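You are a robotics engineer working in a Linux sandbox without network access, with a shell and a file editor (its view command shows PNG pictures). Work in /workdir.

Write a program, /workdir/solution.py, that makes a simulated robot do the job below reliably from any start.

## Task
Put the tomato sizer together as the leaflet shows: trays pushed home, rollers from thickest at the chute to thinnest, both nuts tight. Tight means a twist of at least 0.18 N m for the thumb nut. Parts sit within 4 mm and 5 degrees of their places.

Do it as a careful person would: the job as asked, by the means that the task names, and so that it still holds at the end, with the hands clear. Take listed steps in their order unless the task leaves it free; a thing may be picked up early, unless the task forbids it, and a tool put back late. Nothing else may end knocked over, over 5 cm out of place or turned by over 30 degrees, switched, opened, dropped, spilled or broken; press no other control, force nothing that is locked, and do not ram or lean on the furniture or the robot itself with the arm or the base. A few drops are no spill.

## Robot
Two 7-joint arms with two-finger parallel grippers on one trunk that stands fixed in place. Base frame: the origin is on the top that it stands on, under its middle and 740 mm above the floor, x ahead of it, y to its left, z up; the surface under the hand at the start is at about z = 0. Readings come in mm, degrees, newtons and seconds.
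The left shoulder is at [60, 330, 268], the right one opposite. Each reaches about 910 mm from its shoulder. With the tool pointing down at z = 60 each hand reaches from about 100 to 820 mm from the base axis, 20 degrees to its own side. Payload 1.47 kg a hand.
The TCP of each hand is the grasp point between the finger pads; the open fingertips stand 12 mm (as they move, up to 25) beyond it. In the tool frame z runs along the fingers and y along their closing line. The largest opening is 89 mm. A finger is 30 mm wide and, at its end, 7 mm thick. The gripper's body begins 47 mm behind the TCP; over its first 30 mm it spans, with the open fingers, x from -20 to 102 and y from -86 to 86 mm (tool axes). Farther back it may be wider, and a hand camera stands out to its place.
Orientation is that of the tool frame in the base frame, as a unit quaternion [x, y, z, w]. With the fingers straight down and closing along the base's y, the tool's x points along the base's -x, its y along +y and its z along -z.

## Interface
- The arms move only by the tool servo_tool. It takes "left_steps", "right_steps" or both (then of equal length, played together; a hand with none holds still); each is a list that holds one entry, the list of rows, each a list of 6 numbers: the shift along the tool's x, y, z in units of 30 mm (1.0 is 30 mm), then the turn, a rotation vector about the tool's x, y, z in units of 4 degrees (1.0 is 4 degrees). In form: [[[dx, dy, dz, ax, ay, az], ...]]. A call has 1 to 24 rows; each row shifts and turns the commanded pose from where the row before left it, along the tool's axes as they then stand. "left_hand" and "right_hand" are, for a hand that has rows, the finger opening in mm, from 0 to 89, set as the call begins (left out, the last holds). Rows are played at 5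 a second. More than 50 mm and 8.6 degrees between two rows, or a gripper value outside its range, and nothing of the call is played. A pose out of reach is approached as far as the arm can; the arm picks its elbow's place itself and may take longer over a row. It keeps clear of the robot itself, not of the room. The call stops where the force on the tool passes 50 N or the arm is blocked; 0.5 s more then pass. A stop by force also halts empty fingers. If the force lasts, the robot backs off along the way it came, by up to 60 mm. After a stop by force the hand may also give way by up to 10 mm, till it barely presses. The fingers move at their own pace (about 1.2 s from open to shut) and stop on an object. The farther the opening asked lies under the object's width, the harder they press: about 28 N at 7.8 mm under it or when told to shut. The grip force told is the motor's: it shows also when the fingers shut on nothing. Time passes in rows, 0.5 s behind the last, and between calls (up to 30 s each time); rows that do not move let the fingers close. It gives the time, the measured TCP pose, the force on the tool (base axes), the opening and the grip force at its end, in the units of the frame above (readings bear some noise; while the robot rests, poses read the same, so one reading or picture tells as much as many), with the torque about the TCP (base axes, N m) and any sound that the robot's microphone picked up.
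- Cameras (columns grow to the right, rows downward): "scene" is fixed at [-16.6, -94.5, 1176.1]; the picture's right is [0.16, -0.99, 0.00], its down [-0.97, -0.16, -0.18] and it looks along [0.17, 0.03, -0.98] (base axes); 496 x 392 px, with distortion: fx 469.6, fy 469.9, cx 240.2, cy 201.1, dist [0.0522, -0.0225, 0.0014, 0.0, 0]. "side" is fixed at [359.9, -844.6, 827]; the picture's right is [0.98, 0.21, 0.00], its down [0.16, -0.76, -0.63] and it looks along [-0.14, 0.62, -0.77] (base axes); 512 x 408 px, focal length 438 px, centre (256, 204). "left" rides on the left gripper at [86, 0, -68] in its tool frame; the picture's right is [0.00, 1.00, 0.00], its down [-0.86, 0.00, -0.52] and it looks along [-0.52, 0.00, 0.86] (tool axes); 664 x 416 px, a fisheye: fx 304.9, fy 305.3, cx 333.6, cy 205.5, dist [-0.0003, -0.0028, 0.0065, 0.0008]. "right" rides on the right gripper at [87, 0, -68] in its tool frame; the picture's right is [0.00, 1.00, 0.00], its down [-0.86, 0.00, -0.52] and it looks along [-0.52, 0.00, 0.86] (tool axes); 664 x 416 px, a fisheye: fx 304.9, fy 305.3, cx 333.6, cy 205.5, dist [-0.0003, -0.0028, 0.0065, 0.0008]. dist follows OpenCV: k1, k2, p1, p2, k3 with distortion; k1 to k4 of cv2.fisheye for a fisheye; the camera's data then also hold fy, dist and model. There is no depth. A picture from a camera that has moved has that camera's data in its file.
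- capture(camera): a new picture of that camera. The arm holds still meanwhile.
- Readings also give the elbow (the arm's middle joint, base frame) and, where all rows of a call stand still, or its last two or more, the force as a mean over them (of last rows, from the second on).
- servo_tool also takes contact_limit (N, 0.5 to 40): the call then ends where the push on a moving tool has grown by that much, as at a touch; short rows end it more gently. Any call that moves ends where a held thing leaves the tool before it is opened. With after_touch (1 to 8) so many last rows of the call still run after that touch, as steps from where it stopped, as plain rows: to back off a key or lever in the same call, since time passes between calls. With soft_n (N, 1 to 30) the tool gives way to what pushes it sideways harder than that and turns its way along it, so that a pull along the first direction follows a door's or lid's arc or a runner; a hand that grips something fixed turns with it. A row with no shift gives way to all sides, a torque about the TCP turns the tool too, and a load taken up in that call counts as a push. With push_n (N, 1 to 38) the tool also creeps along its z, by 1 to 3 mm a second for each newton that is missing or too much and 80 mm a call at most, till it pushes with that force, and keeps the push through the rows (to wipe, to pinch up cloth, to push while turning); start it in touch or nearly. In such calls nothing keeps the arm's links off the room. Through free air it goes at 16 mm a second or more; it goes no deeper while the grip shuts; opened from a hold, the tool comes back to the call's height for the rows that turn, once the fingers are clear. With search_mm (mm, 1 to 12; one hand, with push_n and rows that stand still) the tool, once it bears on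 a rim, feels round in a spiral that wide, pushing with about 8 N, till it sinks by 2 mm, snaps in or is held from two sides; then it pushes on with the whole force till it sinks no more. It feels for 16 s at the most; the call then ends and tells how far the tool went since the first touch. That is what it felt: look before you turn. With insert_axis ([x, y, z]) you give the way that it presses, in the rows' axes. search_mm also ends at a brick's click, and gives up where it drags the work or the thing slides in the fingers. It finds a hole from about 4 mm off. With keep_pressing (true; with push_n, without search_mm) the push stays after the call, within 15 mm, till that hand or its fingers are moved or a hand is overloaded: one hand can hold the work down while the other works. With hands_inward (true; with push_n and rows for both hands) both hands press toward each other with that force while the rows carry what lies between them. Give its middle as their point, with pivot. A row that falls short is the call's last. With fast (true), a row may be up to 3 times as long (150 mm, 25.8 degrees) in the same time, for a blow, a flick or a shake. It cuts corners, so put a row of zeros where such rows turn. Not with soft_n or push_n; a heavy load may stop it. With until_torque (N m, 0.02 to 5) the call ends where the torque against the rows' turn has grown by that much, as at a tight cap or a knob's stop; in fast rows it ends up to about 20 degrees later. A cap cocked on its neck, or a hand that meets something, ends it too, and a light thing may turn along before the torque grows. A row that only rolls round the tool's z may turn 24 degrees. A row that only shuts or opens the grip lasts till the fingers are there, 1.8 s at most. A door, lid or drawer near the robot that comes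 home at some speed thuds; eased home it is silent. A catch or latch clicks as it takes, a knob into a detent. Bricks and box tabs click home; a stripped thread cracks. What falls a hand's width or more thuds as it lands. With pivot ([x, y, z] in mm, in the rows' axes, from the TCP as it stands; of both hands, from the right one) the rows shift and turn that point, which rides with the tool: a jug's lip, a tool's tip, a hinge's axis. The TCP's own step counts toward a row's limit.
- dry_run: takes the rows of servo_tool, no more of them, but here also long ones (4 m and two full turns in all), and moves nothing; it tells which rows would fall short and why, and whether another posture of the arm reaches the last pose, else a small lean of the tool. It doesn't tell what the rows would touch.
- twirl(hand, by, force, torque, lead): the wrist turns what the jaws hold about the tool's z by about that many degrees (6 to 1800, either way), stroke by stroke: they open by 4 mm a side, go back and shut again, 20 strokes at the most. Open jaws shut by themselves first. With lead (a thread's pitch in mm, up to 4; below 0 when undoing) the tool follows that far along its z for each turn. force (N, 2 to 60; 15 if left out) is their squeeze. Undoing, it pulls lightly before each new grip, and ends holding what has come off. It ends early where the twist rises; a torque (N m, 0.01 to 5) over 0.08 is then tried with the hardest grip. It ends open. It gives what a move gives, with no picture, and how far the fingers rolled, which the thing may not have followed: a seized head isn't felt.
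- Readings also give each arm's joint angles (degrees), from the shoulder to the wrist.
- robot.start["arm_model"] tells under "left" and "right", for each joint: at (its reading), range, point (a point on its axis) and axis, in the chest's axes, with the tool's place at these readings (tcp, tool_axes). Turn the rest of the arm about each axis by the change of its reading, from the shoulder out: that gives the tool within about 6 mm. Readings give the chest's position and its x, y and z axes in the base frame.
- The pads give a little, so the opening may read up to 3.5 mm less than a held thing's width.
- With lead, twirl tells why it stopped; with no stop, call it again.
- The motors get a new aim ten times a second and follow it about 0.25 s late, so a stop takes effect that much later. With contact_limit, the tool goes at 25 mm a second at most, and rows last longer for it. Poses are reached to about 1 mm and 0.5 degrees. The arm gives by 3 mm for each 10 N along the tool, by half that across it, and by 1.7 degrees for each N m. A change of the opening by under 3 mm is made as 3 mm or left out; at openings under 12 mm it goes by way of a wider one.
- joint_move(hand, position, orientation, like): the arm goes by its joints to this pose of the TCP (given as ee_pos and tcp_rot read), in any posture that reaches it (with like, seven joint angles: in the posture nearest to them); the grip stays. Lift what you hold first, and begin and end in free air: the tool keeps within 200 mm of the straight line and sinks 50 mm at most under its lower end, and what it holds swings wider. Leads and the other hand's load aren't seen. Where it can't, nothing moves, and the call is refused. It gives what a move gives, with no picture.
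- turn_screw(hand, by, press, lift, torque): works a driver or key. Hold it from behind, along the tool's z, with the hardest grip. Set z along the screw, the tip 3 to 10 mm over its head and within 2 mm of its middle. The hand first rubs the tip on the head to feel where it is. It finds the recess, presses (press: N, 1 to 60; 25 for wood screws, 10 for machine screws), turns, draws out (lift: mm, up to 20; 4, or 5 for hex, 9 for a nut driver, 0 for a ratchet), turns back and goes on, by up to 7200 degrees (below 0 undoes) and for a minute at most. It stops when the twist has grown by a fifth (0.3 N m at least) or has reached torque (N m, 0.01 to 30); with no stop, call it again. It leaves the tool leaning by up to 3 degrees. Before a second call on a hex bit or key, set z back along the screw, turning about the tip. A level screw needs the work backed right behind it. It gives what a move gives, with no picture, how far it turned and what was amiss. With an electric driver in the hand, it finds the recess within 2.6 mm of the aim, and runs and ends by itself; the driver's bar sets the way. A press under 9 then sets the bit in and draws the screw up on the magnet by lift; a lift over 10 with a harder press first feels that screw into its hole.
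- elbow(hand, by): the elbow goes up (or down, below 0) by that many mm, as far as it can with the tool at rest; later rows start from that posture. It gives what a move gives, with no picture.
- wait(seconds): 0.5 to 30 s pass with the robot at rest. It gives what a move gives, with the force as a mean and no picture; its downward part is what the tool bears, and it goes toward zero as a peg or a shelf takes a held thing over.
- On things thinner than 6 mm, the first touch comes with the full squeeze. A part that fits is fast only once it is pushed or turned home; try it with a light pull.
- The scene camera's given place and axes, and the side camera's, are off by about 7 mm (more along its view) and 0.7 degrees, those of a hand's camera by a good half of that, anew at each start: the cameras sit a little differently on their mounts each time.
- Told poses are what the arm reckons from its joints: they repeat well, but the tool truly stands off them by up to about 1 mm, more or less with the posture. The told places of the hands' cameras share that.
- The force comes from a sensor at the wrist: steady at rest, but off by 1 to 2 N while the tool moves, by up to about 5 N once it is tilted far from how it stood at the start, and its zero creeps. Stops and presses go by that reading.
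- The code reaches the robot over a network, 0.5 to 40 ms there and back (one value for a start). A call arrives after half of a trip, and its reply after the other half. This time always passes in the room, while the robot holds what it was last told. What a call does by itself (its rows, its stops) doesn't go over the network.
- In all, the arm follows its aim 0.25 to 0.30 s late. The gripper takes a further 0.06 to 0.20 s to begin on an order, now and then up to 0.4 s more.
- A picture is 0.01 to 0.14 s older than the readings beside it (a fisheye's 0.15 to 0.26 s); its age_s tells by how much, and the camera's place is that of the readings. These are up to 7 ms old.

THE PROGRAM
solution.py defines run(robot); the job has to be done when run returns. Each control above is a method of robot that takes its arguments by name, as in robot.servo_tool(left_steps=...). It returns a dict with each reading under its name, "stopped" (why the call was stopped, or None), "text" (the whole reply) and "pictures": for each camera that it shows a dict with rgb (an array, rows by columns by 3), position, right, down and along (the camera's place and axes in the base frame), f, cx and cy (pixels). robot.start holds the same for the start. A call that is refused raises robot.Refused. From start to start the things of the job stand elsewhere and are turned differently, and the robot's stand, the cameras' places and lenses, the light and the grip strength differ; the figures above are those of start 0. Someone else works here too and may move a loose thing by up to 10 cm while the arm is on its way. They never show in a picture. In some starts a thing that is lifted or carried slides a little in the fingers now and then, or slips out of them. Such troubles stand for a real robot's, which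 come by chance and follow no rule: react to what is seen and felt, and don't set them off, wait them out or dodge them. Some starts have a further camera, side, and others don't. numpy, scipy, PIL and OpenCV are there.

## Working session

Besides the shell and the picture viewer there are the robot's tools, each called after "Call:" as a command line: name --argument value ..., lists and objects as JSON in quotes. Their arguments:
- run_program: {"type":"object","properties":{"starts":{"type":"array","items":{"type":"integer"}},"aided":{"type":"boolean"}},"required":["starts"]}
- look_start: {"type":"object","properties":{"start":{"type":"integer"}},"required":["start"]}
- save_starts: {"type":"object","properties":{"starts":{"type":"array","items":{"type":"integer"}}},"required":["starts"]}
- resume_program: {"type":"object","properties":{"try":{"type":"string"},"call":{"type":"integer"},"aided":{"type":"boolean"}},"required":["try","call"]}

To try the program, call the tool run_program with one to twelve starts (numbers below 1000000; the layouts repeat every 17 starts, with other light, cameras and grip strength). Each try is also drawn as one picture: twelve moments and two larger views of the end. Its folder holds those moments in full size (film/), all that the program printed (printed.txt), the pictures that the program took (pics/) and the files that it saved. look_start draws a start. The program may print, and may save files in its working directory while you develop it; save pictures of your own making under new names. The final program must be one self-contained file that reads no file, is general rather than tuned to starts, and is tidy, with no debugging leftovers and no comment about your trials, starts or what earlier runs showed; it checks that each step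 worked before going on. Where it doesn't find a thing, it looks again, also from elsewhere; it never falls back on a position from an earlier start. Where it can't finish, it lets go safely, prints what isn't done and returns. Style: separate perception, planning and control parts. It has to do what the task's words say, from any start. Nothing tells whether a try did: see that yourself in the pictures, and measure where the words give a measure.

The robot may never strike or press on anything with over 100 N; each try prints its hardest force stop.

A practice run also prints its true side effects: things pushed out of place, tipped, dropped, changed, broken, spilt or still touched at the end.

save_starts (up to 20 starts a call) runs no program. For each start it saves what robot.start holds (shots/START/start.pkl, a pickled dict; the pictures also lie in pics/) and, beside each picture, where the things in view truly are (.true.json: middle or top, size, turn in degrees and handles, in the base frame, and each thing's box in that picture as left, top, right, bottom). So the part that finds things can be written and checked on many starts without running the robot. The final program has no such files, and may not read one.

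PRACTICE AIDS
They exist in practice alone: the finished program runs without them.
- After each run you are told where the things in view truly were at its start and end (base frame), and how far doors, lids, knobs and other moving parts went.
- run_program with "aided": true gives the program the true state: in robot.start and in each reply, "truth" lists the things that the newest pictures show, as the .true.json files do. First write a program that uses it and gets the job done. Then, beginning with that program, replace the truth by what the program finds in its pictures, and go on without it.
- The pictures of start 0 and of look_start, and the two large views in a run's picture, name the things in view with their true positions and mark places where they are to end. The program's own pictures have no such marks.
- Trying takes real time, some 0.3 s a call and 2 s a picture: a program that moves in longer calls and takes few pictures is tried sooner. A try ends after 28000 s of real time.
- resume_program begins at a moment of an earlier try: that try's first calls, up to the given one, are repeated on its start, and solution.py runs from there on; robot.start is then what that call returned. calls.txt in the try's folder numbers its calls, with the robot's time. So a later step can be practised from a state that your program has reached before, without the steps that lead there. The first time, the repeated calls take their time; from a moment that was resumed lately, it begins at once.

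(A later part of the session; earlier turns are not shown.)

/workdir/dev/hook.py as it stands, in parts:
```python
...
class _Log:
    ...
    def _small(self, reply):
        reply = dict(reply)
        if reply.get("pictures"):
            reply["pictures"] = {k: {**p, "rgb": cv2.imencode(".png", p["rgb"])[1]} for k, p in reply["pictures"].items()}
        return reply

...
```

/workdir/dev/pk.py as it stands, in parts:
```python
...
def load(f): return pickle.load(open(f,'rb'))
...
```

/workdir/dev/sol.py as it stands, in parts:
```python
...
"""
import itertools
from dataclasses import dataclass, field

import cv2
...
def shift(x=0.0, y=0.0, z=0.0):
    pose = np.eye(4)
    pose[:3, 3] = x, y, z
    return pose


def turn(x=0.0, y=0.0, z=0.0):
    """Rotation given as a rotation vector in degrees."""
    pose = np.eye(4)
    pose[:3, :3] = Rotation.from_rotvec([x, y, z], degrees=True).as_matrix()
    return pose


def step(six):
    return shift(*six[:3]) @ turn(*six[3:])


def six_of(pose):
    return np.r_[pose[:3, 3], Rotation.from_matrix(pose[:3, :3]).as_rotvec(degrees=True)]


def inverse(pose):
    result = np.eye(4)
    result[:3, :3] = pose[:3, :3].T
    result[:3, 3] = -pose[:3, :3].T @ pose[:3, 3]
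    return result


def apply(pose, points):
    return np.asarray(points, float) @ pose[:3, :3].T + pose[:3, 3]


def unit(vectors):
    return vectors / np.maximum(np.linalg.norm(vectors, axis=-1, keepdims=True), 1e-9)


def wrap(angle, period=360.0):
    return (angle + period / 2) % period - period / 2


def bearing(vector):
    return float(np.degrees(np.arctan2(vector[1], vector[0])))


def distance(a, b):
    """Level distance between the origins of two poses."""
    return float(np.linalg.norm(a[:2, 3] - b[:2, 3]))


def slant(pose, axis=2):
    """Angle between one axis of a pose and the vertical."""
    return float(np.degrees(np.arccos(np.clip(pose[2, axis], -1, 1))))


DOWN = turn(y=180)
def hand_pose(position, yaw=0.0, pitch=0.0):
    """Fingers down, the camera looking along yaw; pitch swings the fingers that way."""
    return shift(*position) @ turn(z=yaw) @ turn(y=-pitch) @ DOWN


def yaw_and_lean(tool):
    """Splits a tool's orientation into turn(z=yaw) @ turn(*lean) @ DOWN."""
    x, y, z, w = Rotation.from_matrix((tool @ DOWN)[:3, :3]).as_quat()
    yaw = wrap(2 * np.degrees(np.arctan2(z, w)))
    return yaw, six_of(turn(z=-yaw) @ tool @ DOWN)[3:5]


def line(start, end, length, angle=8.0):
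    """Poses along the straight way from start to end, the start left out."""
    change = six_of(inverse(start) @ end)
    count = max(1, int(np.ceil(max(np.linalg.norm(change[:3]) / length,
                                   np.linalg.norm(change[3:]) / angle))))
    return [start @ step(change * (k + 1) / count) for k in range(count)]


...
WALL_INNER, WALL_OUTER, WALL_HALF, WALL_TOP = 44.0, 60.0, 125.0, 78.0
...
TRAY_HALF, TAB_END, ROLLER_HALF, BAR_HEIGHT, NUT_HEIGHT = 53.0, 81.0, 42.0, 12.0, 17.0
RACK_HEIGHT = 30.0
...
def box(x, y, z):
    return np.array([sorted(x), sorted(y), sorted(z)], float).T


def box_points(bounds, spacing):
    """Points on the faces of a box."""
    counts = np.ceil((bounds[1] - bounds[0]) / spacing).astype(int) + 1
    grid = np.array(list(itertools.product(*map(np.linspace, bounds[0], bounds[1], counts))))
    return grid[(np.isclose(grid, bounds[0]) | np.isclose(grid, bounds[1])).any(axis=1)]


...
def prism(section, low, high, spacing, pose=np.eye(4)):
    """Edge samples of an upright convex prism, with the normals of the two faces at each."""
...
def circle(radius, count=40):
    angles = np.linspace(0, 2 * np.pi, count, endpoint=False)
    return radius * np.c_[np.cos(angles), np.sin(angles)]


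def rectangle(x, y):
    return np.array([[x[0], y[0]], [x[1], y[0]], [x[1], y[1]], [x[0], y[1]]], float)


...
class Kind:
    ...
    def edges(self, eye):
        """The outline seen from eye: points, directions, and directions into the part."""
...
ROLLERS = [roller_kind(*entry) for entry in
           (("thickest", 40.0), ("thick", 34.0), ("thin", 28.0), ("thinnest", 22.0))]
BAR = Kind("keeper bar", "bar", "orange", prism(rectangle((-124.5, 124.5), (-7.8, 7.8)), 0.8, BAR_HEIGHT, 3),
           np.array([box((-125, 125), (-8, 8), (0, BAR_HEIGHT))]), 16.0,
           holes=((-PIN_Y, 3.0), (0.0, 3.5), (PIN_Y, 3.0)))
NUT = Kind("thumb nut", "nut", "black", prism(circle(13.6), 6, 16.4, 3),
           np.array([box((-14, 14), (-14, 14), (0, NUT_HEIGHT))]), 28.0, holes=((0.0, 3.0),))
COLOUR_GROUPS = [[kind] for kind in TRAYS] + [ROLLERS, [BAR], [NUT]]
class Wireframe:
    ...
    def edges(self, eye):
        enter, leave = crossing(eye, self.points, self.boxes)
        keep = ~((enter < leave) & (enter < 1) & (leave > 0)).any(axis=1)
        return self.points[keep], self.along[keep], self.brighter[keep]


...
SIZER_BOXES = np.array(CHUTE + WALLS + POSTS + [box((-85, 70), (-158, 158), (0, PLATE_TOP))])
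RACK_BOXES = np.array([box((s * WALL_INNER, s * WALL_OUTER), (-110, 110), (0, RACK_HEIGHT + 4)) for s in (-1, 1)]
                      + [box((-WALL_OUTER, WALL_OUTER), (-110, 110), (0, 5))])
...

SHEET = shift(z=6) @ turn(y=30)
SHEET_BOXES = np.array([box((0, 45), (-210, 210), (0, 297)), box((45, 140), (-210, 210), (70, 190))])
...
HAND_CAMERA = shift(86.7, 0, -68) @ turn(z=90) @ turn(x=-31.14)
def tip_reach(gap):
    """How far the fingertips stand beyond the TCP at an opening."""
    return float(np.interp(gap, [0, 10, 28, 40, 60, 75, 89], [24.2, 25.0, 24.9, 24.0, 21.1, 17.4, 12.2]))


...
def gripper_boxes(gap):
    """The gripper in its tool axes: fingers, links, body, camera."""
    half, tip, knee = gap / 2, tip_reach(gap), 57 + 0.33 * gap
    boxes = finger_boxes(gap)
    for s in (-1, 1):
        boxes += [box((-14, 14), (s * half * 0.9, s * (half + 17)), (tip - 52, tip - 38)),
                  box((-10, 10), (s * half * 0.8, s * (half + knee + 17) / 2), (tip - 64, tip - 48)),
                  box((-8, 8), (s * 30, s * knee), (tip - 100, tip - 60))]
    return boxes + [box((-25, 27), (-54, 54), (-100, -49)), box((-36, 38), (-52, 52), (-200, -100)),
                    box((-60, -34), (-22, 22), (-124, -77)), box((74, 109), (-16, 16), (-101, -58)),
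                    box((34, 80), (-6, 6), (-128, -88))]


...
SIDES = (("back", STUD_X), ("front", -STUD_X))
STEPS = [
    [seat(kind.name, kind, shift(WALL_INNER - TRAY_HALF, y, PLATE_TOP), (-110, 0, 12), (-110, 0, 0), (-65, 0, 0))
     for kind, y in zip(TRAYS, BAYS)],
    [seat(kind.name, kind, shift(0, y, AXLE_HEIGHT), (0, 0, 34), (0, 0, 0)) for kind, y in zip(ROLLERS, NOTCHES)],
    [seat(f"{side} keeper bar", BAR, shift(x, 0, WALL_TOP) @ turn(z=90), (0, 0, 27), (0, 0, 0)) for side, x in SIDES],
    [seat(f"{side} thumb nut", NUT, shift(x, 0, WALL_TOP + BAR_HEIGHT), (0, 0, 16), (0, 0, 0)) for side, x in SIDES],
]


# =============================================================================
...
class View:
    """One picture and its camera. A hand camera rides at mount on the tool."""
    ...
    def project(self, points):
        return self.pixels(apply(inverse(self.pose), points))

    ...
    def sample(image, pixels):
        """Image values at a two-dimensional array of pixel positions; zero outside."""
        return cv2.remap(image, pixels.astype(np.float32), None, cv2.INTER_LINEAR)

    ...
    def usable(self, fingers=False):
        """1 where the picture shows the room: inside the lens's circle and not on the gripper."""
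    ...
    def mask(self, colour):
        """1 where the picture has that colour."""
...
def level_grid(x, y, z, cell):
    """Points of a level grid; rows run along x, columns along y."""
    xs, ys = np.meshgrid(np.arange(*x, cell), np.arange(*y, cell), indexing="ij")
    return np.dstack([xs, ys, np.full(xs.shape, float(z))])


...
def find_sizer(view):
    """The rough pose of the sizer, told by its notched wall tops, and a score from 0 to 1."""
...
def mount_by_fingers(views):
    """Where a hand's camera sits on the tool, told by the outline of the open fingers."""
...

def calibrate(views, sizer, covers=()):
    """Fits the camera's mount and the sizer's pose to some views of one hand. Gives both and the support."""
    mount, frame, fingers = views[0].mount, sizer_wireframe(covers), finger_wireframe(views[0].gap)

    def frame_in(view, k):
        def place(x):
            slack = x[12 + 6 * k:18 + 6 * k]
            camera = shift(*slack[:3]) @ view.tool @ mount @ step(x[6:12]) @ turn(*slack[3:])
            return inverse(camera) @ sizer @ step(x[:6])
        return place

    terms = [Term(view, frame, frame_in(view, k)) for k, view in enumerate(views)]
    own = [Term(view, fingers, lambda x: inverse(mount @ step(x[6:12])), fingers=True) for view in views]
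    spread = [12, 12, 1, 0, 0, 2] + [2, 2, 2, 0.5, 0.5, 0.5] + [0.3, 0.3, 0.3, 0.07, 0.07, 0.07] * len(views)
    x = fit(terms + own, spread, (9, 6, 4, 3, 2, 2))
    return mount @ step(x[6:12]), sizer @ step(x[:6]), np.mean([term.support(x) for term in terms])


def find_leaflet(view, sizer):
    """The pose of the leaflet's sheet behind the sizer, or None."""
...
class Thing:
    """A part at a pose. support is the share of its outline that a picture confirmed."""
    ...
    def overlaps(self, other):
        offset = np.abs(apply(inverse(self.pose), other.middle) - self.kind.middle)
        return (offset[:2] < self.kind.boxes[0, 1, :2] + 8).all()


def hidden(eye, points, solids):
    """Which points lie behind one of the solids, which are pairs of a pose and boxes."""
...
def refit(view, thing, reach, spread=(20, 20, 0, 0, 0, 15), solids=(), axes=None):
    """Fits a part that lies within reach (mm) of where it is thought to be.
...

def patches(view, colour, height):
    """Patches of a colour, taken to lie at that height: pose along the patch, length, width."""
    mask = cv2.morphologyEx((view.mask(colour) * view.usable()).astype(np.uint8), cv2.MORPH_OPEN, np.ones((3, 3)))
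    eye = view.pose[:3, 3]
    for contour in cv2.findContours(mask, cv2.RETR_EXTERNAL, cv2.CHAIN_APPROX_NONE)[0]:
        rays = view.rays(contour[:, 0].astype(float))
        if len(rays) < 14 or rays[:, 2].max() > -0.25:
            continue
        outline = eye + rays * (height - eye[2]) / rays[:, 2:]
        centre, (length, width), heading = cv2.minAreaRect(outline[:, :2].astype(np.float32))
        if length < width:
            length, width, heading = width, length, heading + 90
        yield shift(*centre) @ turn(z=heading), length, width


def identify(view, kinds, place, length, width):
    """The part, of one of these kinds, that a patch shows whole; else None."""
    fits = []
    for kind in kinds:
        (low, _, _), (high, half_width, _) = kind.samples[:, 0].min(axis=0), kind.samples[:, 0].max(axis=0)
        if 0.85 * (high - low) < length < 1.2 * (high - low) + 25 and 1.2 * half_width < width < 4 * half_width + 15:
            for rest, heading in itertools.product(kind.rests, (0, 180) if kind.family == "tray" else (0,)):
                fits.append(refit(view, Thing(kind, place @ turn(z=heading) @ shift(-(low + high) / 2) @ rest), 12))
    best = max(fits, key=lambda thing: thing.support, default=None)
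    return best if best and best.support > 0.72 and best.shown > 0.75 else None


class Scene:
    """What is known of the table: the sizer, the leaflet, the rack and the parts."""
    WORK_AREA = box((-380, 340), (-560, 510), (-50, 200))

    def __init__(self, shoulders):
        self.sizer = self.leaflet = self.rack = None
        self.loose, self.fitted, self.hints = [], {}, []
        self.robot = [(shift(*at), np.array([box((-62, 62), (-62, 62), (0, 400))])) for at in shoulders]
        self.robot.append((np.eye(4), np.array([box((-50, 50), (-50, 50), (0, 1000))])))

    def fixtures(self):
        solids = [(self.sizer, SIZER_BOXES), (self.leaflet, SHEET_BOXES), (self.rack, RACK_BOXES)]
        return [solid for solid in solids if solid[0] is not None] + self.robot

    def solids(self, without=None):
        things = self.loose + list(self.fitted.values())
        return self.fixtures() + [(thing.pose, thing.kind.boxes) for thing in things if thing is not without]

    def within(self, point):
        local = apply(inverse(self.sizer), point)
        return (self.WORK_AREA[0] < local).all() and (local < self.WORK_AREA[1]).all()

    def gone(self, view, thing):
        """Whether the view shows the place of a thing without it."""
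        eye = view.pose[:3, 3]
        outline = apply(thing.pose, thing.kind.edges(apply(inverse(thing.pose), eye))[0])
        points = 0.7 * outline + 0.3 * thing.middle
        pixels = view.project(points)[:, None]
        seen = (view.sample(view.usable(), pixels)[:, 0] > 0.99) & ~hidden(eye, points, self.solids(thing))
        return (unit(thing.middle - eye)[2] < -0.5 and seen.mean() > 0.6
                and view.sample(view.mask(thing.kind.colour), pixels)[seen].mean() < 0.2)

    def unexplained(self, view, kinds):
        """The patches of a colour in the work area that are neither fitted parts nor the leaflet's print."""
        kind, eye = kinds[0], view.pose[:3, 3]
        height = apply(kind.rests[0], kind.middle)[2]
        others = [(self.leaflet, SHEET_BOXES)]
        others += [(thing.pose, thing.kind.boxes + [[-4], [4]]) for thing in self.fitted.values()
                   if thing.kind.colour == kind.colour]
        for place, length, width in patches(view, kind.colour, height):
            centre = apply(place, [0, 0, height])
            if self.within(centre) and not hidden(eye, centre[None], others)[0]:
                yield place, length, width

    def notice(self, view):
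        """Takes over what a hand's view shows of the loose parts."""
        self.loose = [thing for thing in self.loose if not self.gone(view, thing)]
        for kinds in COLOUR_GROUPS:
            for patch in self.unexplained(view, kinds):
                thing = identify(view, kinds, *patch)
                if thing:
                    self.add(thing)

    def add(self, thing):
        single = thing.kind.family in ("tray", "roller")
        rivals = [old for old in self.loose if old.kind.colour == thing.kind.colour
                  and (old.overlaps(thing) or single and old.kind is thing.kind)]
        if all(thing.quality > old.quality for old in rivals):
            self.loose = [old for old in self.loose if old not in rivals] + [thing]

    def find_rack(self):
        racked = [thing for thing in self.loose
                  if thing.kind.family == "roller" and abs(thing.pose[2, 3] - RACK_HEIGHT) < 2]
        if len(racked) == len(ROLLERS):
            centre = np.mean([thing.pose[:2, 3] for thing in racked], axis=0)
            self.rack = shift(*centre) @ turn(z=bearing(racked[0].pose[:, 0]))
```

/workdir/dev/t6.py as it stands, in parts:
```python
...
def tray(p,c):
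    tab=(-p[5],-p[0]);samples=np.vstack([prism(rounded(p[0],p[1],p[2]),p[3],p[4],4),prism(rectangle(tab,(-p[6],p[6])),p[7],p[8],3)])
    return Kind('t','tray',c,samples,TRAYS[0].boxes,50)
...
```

View /workdir/v/m1.png

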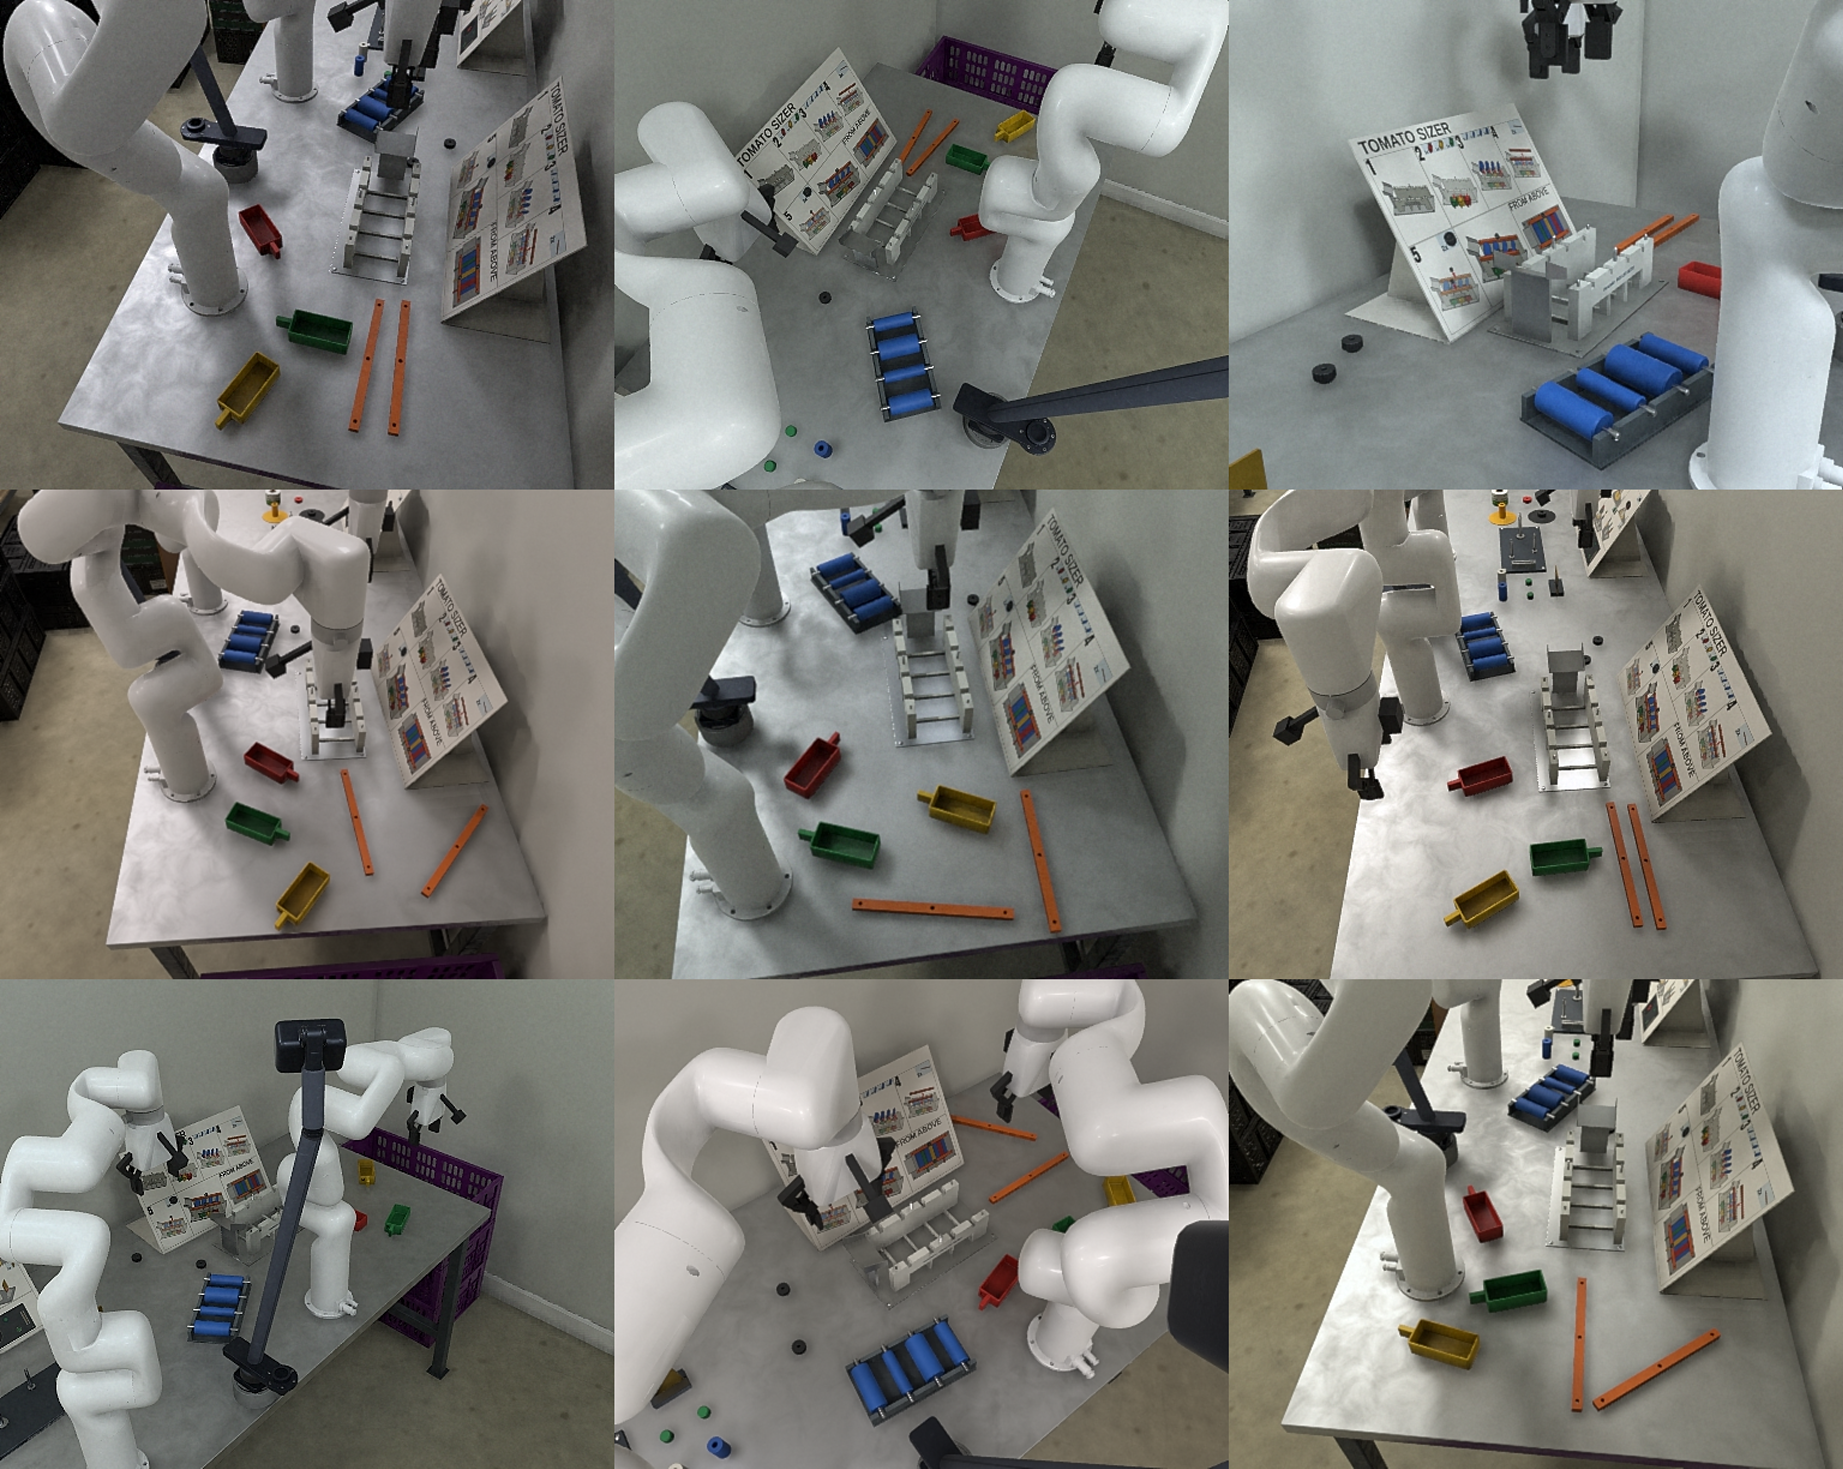

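```bash
cd /workdir && python - <<'E'
import re
p='src/a_base.py';s=open(p).read()
s=s.replace('''import itertools
from dataclasses import dataclass, field
''','''import functools
import heapq
import itertools
from dataclasses import dataclass
''')
open(p,'w').write(s)
p='src/b_models.py';s=open(p).read()
s=s.replace("rectangle((-124.5, 124.5), (-7.8, 7.8))","rectangle((-124.6, 124.6), (-7.95, 7.95))")
s=s.replace("prism(circle(13.6), 6, 16.4, 3)","prism(circle(13.5), 7, 16.6, 3)").replace("holes=((0.0, 3.0),))","holes=((0.0, 3.7),))")
s=s.replace('''    return boxes + [box((-25, 27), (-54, 54), (-100, -49)), box((-36, 38), (-52, 52), (-200, -100)),
''','''    return boxes + [box((-22, 22), (-54, 54), (-100, -49)), box((-38, 38), (-52, 52), (-200, -100)),
''')
s=s.replace('''SHEET = shift(z=6)''','''SURROUNDINGS = np.array([box((350, 450), (-900, 900), (0, 900)), box((-450, 350), (-900, -570), (0, 50)),
                         box((-450, 350), (530, 1500), (0, 100)), box((60, 350), (530, 1500), (0, 280))])
SHEET = shift(z=6)''')
open(p,'w').write(s)
p='src/c_see.py';s=open(p).read()
s=s[:s.index('class Scene:')]+'''class Scene:
    """What is known of the table: the sizer, the leaflet, the rack and the parts."""
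    WORK_AREA = box((-400, 340), (-560, 510), (-50, 200))
    MAST = np.eye(4), np.array([box((-50, 50), (-50, 50), (0, 1000))])
    UNSEEN = np.array([box((90, 350), (-260, 260), (0, 130)), box((160, 350), (-260, 260), (130, 270))])

    def __init__(self, shoulders):
        self.sizer = self.leaflet = self.rack = None
        self.loose, self.fitted, self.hints = [], {}, []
        self.columns = [(shift(*at), np.array([box((-55, 55), (-55, 55), (0, 400))])) for at in shoulders]

    def fixtures(self):
        """Until the leaflet has been seen, all the room behind the sizer counts as taken."""
        leaflet = (self.sizer, self.UNSEEN) if self.leaflet is None else (self.leaflet, SHEET_BOXES)
        solids = [self.MAST, (self.sizer, SIZER_BOXES), (self.sizer, SURROUNDINGS), leaflet, (self.rack, RACK_BOXES)]
        return [solid for solid in solids if solid[0] is not None]

    def solids(self, without=None, fitted=True):
        things = self.loose + (list(self.fitted.values()) if fitted else [])
        return self.fixtures() + [(thing.pose, thing.kind.boxes) for thing in things if thing is not without]

    def within(self, point):
        local = apply(inverse(self.sizer), point)
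        return (self.WORK_AREA[0] < local).all() and (local < self.WORK_AREA[1]).all()

    def known(self, kind):
        return [thing for thing in self.loose if thing.kind is kind]

    def forget(self, thing):
        self.loose = [other for other in self.loose if other is not thing]

    def gone(self, view, thing):
        """Whether the view shows the place of a thing without it."""
        eye = view.pose[:3, 3]
        outline = apply(thing.pose, thing.kind.edges(apply(inverse(thing.pose), eye))[0])
        points = 0.7 * outline + 0.3 * thing.middle
        pixels = view.project(points)[:, None]
        seen = view.sample(view.usable(), pixels)[:, 0] > 0.99
        seen &= ~hidden(eye, points, self.solids(thing) + self.columns)
        return (unit(thing.middle - eye)[2] < -0.5 and seen.mean() > 0.6
                and view.sample(view.mask(thing.kind.colour), pixels)[seen].mean() < 0.2)

    def unexplained(self, view, kinds):
        """The patches of a colour in the work area that are neither fitted parts nor the leaflet's print."""
        kind, eye = kinds[0], view.pose[:3, 3]
        height = apply(kind.rests[0], kind.middle)[2]
        others = [] if self.leaflet is None else [(self.leaflet, SHEET_BOXES)]
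        others += [(thing.pose, thing.kind.boxes + [[-4], [4]]) for thing in self.fitted.values()
                   if thing.kind.colour == kind.colour]
        for place, length, width in patches(view, kind.colour, height):
            centre = apply(place, [0, 0, height])
            if self.within(centre) and not hidden(eye, centre[None], others)[0]:
                yield place, length, width

    def notice(self, view):
        """Takes over what a view shows of the loose parts. Patches that it can't name become hints."""
        if view.tool is not None:
            self.loose = [thing for thing in self.loose if not self.gone(view, thing)]
        for kinds in COLOUR_GROUPS:
            for place, length, width in self.unexplained(view, kinds):
                thing = identify(view, kinds, place, length, width) if view.tool is not None else None
                if thing:
                    self.add(thing)
                elif width > 0.4 * kinds[-1].width and length < 3 * kinds[0].boxes[:, :, 0].max() + 20:
                    self.hints.append((kinds[0].colour, place, length * width))
        self.find_rack()

    def add(self, thing):
        single = thing.kind.family in ("tray", "roller")
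        rivals = [old for old in self.loose if old.kind.colour == thing.kind.colour
                  and (old.overlaps(thing) or single and old.kind is thing.kind)]
        if all(thing.quality > old.quality or not old.overlaps(thing) for old in rivals):
            self.loose = [old for old in self.loose if old not in rivals] + [thing]

    def leads(self, kind):
        """Places where an unnamed patch of a part's colour was seen, the likeliest first."""
        area = np.prod(np.ptp(kind.boxes[0], axis=0)[:2])
        hints = sorted((hint for hint in self.hints if hint[0] == kind.colour),
                       key=lambda hint: abs(np.log(hint[2] / area)))
        taken = [shift(*thing.middle) for thing in self.loose if thing.kind.colour == kind.colour]
        for _, place, _ in hints:
            if all(distance(place, other) > 45 for other in taken):
                taken.append(place)
                yield place[:3, 3]

    def find_rack(self):
        racked = [thing for thing in self.loose
                  if thing.kind.family == "roller" and abs(thing.pose[2, 3] - RACK_HEIGHT) < 2]
        if len(racked) == len(ROLLERS):
            centre = np.mean([thing.pose[:2, 3] for thing in racked], axis=0)
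            self.rack = shift(*centre) @ turn(z=bearing(racked[0].pose[:, 0]))
'''
s=s.replace('''    best = max(fits, key=lambda thing: thing.support, default=None)
''','''    best = max(fits, key=lambda thing: thing.support + 0.004 * thing.pose[2, 3], default=None)
''')
s=s.replace('''def patches(view, colour, height):''','''def find_in_hand(view, thing):
    """Fits a held part, which may have slid or tilted between the pads. None if it isn't seen."""
    axes = view.tool @ shift(z=17)
    firm = refit(view, thing, 4, (3, 0.2, 0.2, 0.2, 0.2, 0.3), axes=axes)
    fits = [refit(view, Thing(thing.kind, axes @ step([x, 0, z, 0, tilt, 0]) @ inverse(axes) @ thing.pose),
                  6, (8, 0.2, 5, 0.2, 8, 0.3), axes=axes)
            for x, z, tilt in ((0, 0, 0), (10, 0, 0), (-10, 0, 0), (0, 6, 0), (0, 0, 12), (0, 0, -12))]
    slid = max(fits, key=lambda fitted: fitted.support)
    best = slid if slid.support > firm.support + 0.08 else firm
    return best if best.support > 0.45 else None


def patches(view, colour, height):''')
open(p,'w').write(s)
E
cat > src/d_plan.py <<'E'


# =============================================================================
# Planning
# =============================================================================

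HOVER = 70.0
SWING_RADIUS = 280.0
FOREARM = box_points(box((-55, 300), (-65, 65), (-65, 0)), 30)


@functools.cache
def hand_points(gap, spacing):
    return np.vstack([box_points(bounds, spacing) for bounds in gripper_boxes(gap)])


@functools.cache
def part_points(kind):
    return np.vstack([box_points(bounds, 8) for bounds in kind.boxes])


def arm_points(arm, tools, gap, spacing=7):
    """Points on the gripper and under the forearm, for each of some tool poses."""
    points = []
    for tool in tools:
        wrist = apply(tool, [0, 0, -247])
        points += [apply(tool, hand_points(round(gap), spacing)),
                   apply(shift(*wrist) @ turn(z=bearing(arm.shoulder - wrist[:2])), FOREARM)]
    return np.vstack(points)


def clearance(points, solids, enough=40.0):
    """The distance from the points to the nearest solid; below zero inside one."""
    for pose, boxes in solids:
        local = apply(inverse(pose), points)
        local = local[((local > boxes.min(axis=(0, 1)) - enough) & (local < boxes.max(axis=(0, 1)) + enough)).all(axis=1)]
        for low, high in boxes if len(local) else ():
            beyond = np.maximum(low - local, local - high)
            enough = min(enough, (np.linalg.norm(beyond.clip(0), axis=1) + beyond.max(axis=1).clip(None, 0)).min())
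    return enough


def crowding(room):
    """The cost of passing a solid at that distance."""
    return np.inf if room < 1.0 else max(0.0, 8.0 - room) ** 2 / 10


def polar(arm, tool):
    """A tool pose as radius and azimuth from the shoulder, height, wrist angle and lean."""
    offset, (yaw, lean) = tool[:2, 3] - arm.shoulder, yaw_and_lean(tool)
    wrist = wrap(arm.sign * (yaw - bearing(offset)) + 180) - 180
    return np.r_[np.hypot(*offset), bearing(offset), tool[2, 3], wrist, lean]


def from_polar(arm, values):
    radius, azimuth, height, wrist, *lean = values
    position = apply(turn(z=azimuth), [radius, 0, height]) + [*arm.shoulder, 0]
    return shift(*position) @ turn(z=azimuth + arm.sign * wrist) @ turn(*lean) @ DOWN


def strain(arm, tool):
    """How awkward a tool pose is for an arm; infinite where it is plainly out of reach."""
    _, azimuth, _, wrist, *_ = polar(arm, tool)
    radius = np.linalg.norm(apply(tool, [0, 0, -200])[:2] - arm.shoulder)
    if not 130 < radius < 840 or abs(wrist + 180) > 170 or abs(azimuth) > 150:
        return np.inf
    excess = np.array([(270 - radius) / 60, (radius - 680) / 70, (abs(wrist + 180) - 100) / 40,
                       (arm.sign * azimuth - 45) / 25])
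    return float((excess.clip(0) ** 2).sum())


def in_order(candidates, further_cost):
    """Candidates (cost, item) from the cheapest on. The slow further cost is worked out when needed."""
    heap = [(cost, k, False, item) for k, (cost, item) in enumerate(candidates) if np.isfinite(cost)]
    heapq.heapify(heap)
    while heap:
        cost, k, complete, item = heapq.heappop(heap)
        if complete:
            yield item
        elif np.isfinite(cost := cost + further_cost(item)):
            heapq.heappush(heap, (cost, k, True, item))


@dataclass(eq=False)
class Grasp:
    """A way to take a thing: the tool's pose in the thing's axes and the opening before."""
    thing: Thing
    hand: np.ndarray
    opening: float
    cost: float

    @property
    def tool(self):
        return self.thing.pose @ self.hand


def grasps(thing):
    kind = thing.kind
    centre, depth, offsets, headings, leans = {
        "tray": (-22, 15, (0, -12, 20, 50), (0, 180), (0, -10, 10, -20, 20, -32, 32)),
        "roller": (0, -10, (0,), (0, 180), (0, -14, 14, -28, 28)),
        "bar": (0, 4, (0, -50, 50, -90, 90), (0, 180), (0, -14, 14)),
        "nut": (0, 4.5, (0,), range(0, 360, 20), (0, -15, 15, -28, 28))}[kind.family]
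    for offset, heading, lean, room in itertools.product(offsets, headings, leans, (18, 10)):
        height = max(depth, 3 + 15 * abs(np.sin(np.radians(lean))) - thing.pose[2, 3])
        hand = hand_pose([centre + offset, 0, height], heading, lean) @ shift(z=-tip_reach(kind.width))
        yield Grasp(thing, hand, kind.width + room, abs(offset) / 25 + (lean / 20) ** 2 + (room < 18) * 0.7)


def fit_for_seating(kind, hand):
    """Bars have to be held near the middle, and nuts on the axis that they are turned about."""
    aside = np.linalg.norm(apply(hand, [0, 0, 17])[:2])
    if kind is NUT:
        return aside < 3 and slant(hand) > 174
    return kind is not BAR or aside < 9 and slant(hand) > 165


def ways_in(seat):
    """The ways into a seat in all the headings in which the part fits it."""
    headings = {"tray": (0,), "nut": range(0, 360, 30)}.get(seat.kind.family, (0, 180))
    return [[pose @ turn(z=heading) for pose in seat.way] for heading in headings]


@dataclass(eq=False)
class Transfer:
    """One arm takes a thing and brings it through the poses of way, to a seat or (None) aside."""
    arm: object
    grasp: Grasp
    seat: Seat
    way: list

    def tools(self):
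        return [pose @ self.grasp.hand for pose in self.way]


class Planner:
    """Chooses arms, grasps and routes that keep clear of what the scene holds."""

    def __init__(self, scene):
        self.scene = scene

    def route(self, arm, start, end, gap, load=None, roll=None):
        """Up, round the shoulder and down; None if there is no clear way. load is a kind and its pose in the tool."""
        first, last = polar(arm, start), polar(arm, end)
        if roll is not None:
            first[3] = roll + wrap(first[3] - roll)
        corners = [first, last]
        if np.abs(first - last)[[1, 3]].max() > 20:
            corners[1:1] = [np.r_[max(corner[0], SWING_RADIUS), corner[1:]] for corner in corners]
        path = [first]
        for a, b in zip(corners, corners[1:]):
            change = b - a
            count = int(max(np.hypot(change[0], change[2]) / 32, abs(change[1]) * max(a[0], b[0]) / 1800,
                            abs(change[1] + arm.sign * change[3]) / 6.5, np.linalg.norm(change[4:]) / 4.5) + 0.99)
            path += [a + change * (k + 1) / count for k in range(count)]
        held = np.zeros((0, 3)) if load is None else apply(load[1], part_points(load[0]))
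        solids = self.scene.solids() + [(np.eye(4), np.array([box((-999, 1999), (-1999, 1999), (-50, 35))]))]
        best = 3.0, None
        for floor in range(70, 351, 20):
            tools = [from_polar(arm, np.r_[values[:2], max(values[2], floor), values[3:]]) for values in path]
            carried = np.vstack([apply(tool, held) for tool in tools])
            room = min(clearance(np.vstack([arm_points(arm, tools, gap, 25), carried]), solids),
                       clearance(carried, self.scene.columns) + 12)
            if room > best[0] + 2:
                best = room, line(start, tools[0], 40) + tools[1:] + line(tools[-1], end, 40)
            if room > 20:
                break
        return best[1]

    def viewpoints(self, arms, target, reach, pitches, yaws=range(0, 360, 30)):
        """Arms and tool poses from which the hand's camera sees a point from that far."""
        ahead = apply(HAND_CAMERA, [0, -0.15 * reach, reach])
        views = [(arm, hand_pose(target, yaw, pitch) @ shift(*-ahead), k + abs(wrap(yaw)) / 150)
                 for arm in arms for yaw in yaws for k, pitch in enumerate(pitches)]
        return in_order([(cost + strain(arm, tool) + arm.parked, (arm, tool)) for arm, tool, cost in views],
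                        lambda view: crowding(clearance(arm_points(view[0], [view[1]], 89, 25), self.scene.solids()) - 20))

    def room_to_pick(self, arm, grasp):
        tools = [shift(z=height) @ grasp.tool for height in (0, 25, 50, HOVER)]
        return clearance(arm_points(arm, tools, grasp.opening), self.scene.solids(grasp.thing), 9)

    def room_to_place(self, plan):
        thing = plan.grasp.thing
        solids = self.scene.solids(thing, fitted=plan.seat is None)
        room = clearance(arm_points(plan.arm, plan.tools(), thing.kind.width + 10), solids, 9)
        part = np.vstack([apply(pose, part_points(thing.kind)) for pose in plan.way])
        others = [solid for solid in solids if solid[1] is not SIZER_BOXES] + self.scene.columns
        return min(room, clearance(part, others, 9) + 1)

    def ranked(self, plans):
        """The plans that keep clear of everything, the easiest first."""
        room_to_pick = functools.cache(self.room_to_pick)
        costs = [cost + plan.grasp.cost + 0.5 * plan.arm.parked + strain(plan.arm, plan.grasp.tool)
                 + max(strain(plan.arm, tool) for tool in plan.tools()) for cost, plan in plans]

        def further_cost(plan):
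            cost = crowding(room_to_pick(plan.arm, plan.grasp))
            return cost + crowding(self.room_to_place(plan)) if np.isfinite(cost) else cost

        return in_order(zip(costs, (plan for _, plan in plans)), further_cost)

    def to_seats(self, arms, seats, options=None):
        """Transfers that bring a known part, or one held with one of the given grasps, straight to a seat."""
        plans = []
        for seat in seats:
            choice = options or [grasp for thing in self.scene.known(seat.kind) for grasp in grasps(thing)]
            plans += [(0.0, Transfer(arm, grasp, seat, [arm.sizer @ pose for pose in way]))
                      for grasp in choice if fit_for_seating(seat.kind, grasp.hand)
                      for arm in arms for way in ways_in(seat)]
        return self.ranked(plans)

    def bay_zone(self):
        """The room in front of the bays that still wait for a tray."""
        boxes = [box((-205, -60), seat.home[1, 3] + np.array([-48, 48]), (0, 60))
                 for seat in STEPS[0] if seat not in self.scene.fitted]
        return [(self.scene.sizer, np.array(boxes))] if boxes else []

    def free_spots(self, thing):
        """Poses on the table where a part is in nobody's way and easy to take again."""
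        kind, sizer = thing.kind, self.scene.sizer
        solids = self.scene.solids(thing) + self.scene.columns + self.bay_zone()
        for spot in level_grid((-280, 161), (-440, 441), 0, 40).reshape(-1, 3):
            for heading in {"nut": (0,), "tray": (0, 90, 180, 270)}.get(kind.family, (0, 90)):
                pose = sizer @ shift(*spot) @ turn(z=heading) @ kind.rests[-1]
                room = clearance(apply(pose, part_points(kind)[::3]), solids, 80)
                if room > 30:
                    yield (80 - room) / 15 + distance(pose, thing.pose) / 200, pose

    def aside(self, arms, options):
        """Transfers that put a thing down on a free spot, with one of the given grasps."""
        thing = options[0].thing
        spots = [(cost + min(strain(arm, hand_pose(pose[:3, 3], yaw)) for arm in arms for yaw in (0, 120, 240)), pose)
                 for cost, pose in self.free_spots(thing)]
        headings = {"tray": (0,), "nut": (0, 90, 180, 270)}.get(thing.kind.family, (0, 180))
        return self.ranked([(cost, Transfer(arm, grasp, None, [shift(z=z) @ pose @ turn(z=heading) for z in (40, 0)]))
                            for cost, pose in sorted(spots, key=lambda spot: spot[0])[:6]
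                            for heading in headings for grasp in options for arm in arms])

    def pushes(self, arms, seat, ahead):
        """Ways to push a tray home from that far out, with the fingers on both sides of its tab."""
        def pushing(arm, out, heading, lean):
            tips = shift(-TRAY_HALF - out, 0, 14) @ turn(y=-lean) @ shift(x=-15) @ turn(z=heading)
            return arm.sizer @ seat.home @ tips @ DOWN @ shift(z=-tip_reach(26))

        plans = []
        for arm, heading, lean in itertools.product(arms, (0, 180), (12, 0, -12, -22)):
            tools = [pushing(arm, ahead + 8, heading, lean), pushing(arm, 15, heading, 12), pushing(arm, 0, heading, 12)]
            tools.insert(0, shift(z=45) @ tools[0])
            plans.append(((12 - lean) / 24 + 2 * arm.parked + max(strain(arm, tool) for tool in tools), (arm, tools)))
        return in_order(plans, lambda plan: crowding(clearance(arm_points(*plan, 26), self.scene.solids(), 9) + 1))
E
cat > src/e_arm.py <<'E'


# =============================================================================
# Control
# =============================================================================

ROW_UNITS = np.array([30.0, 30.0, 30.0, 4.0, 4.0, 4.0])
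MOST_ROWS = 24
OPEN = 89.0


class Setback(Exception):
    """A step didn't go as planned; the job goes on from what is then seen."""


class Arm:
    """One arm with its readings, its commanded pose, its camera and its own fix on the sizer."""

    def __init__(self, robot, side):
        self.robot, self.side = robot, side
        self.sign = 1 if side == "right" else -1
        self.shoulder = np.array(robot.start["arm_model"][side]["point"][0][:2])
        self.mount, self.sizer, self.parked = None, None, False
        self.read(robot.start)
        self.aim = self.pose

    def read(self, reply):
        self.reply = reply
        self.pose = shift(*reply[f"{self.side}_ee_pos"])
        self.pose[:3, :3] = Rotation.from_quat(reply[f"{self.side}_tcp_rot"]).as_matrix()
        self.force = np.array(reply[f"{self.side}_contact_force"])
        self.gap = reply[f"{self.side}_finger_gap"]
        self.roll = -180 - reply[f"{self.side}_joint angles"][6]

    def steps(self, poses):
        rows = [(six_of(inverse(a) @ b) / ROW_UNITS).tolist() for a, b in zip([self.aim] + poses, poses)]
        return {f"{self.side}_steps": [rows]}

    def reaches(self, *legs):
        """Whether the arm can follow these lists of poses, one after the other."""
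        share = (MOST_ROWS - sum(min(len(leg), 4) for leg in legs)) // max(1, sum(len(leg) > 4 for leg in legs)) + 4
        poses = [leg[k] for leg in legs
                 for k in np.unique(np.linspace(len(leg) - 1, 0, share, endpoint=False).round().astype(int)
                                    if len(leg) > share else np.arange(len(leg)))]
        try:
            return "fall short" not in self.robot.dry_run(**self.steps(poses))["text"]
        except self.robot.Refused:
            return False

    def play(self, poses, grip=None, **options):
        """Moves through the poses. Returns why the move was stopped, or None."""
        self.parked = False
        if grip is not None:
            options[f"{self.side}_hand"] = float(grip)
        for first in range(0, len(poses), MOST_ROWS):
            part = poses[first:first + MOST_ROWS]
            self.read(self.robot.servo_tool(**self.steps(part), **options))
            lag = six_of(inverse(self.pose) @ part[-1])
            slack = np.array([0.6, 0.6, 0.6, 0.33, 0.33, 0.33])
            self.aim = self.pose @ step(np.clip(lag, -slack, slack))
            if self.reply["stopped"] or "push_n" in options:
                self.aim = self.pose
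                return self.reply["stopped"]
            if np.abs(lag).max() > 8:
                return "the arm fell short"
        return None

    def move(self, target, length=40.0, **options):
        return self.play(line(self.aim, target, length), **options)

    def rise(self, height, **options):
        return self.move(shift(z=height) @ self.aim, 20, **options)

    def grip(self, opening):
        self.play([self.aim], opening)

    def touch_down(self, target, beyond=4.0, force=3.0):
        """Lowers the tool till it bears. Returns how far above the target that was."""
        self.move(shift(z=-beyond) @ target, 2, contact_limit=force)
        return self.pose[2, 3] - target[2, 3]

    def feel(self, force):
        """Presses down and feels round for the place where the held part sinks in."""
        down = self.aim[:3, :3].T @ [0, 0, -1]
        return self.play([self.aim] * 3, push_n=force, search_mm=4, insert_axis=down.tolist())

    def twirl(self, **options):
        self.read(self.robot.twirl(hand=self.side, **options))
        self.aim = self.pose
        return self.reply["stopped"]

    def look(self):
        self.read(self.robot.wait(seconds=0.5))
        picture = self.robot.capture(camera=self.side)["pictures"][self.side]
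        if self.mount is None:
            self.mount = mount_by_fingers([View(picture, self.pose, self.gap, HAND_CAMERA)])
        return View(picture, self.pose, self.gap, self.mount)
E
cat > src/f_job.py <<'E'


class Job:
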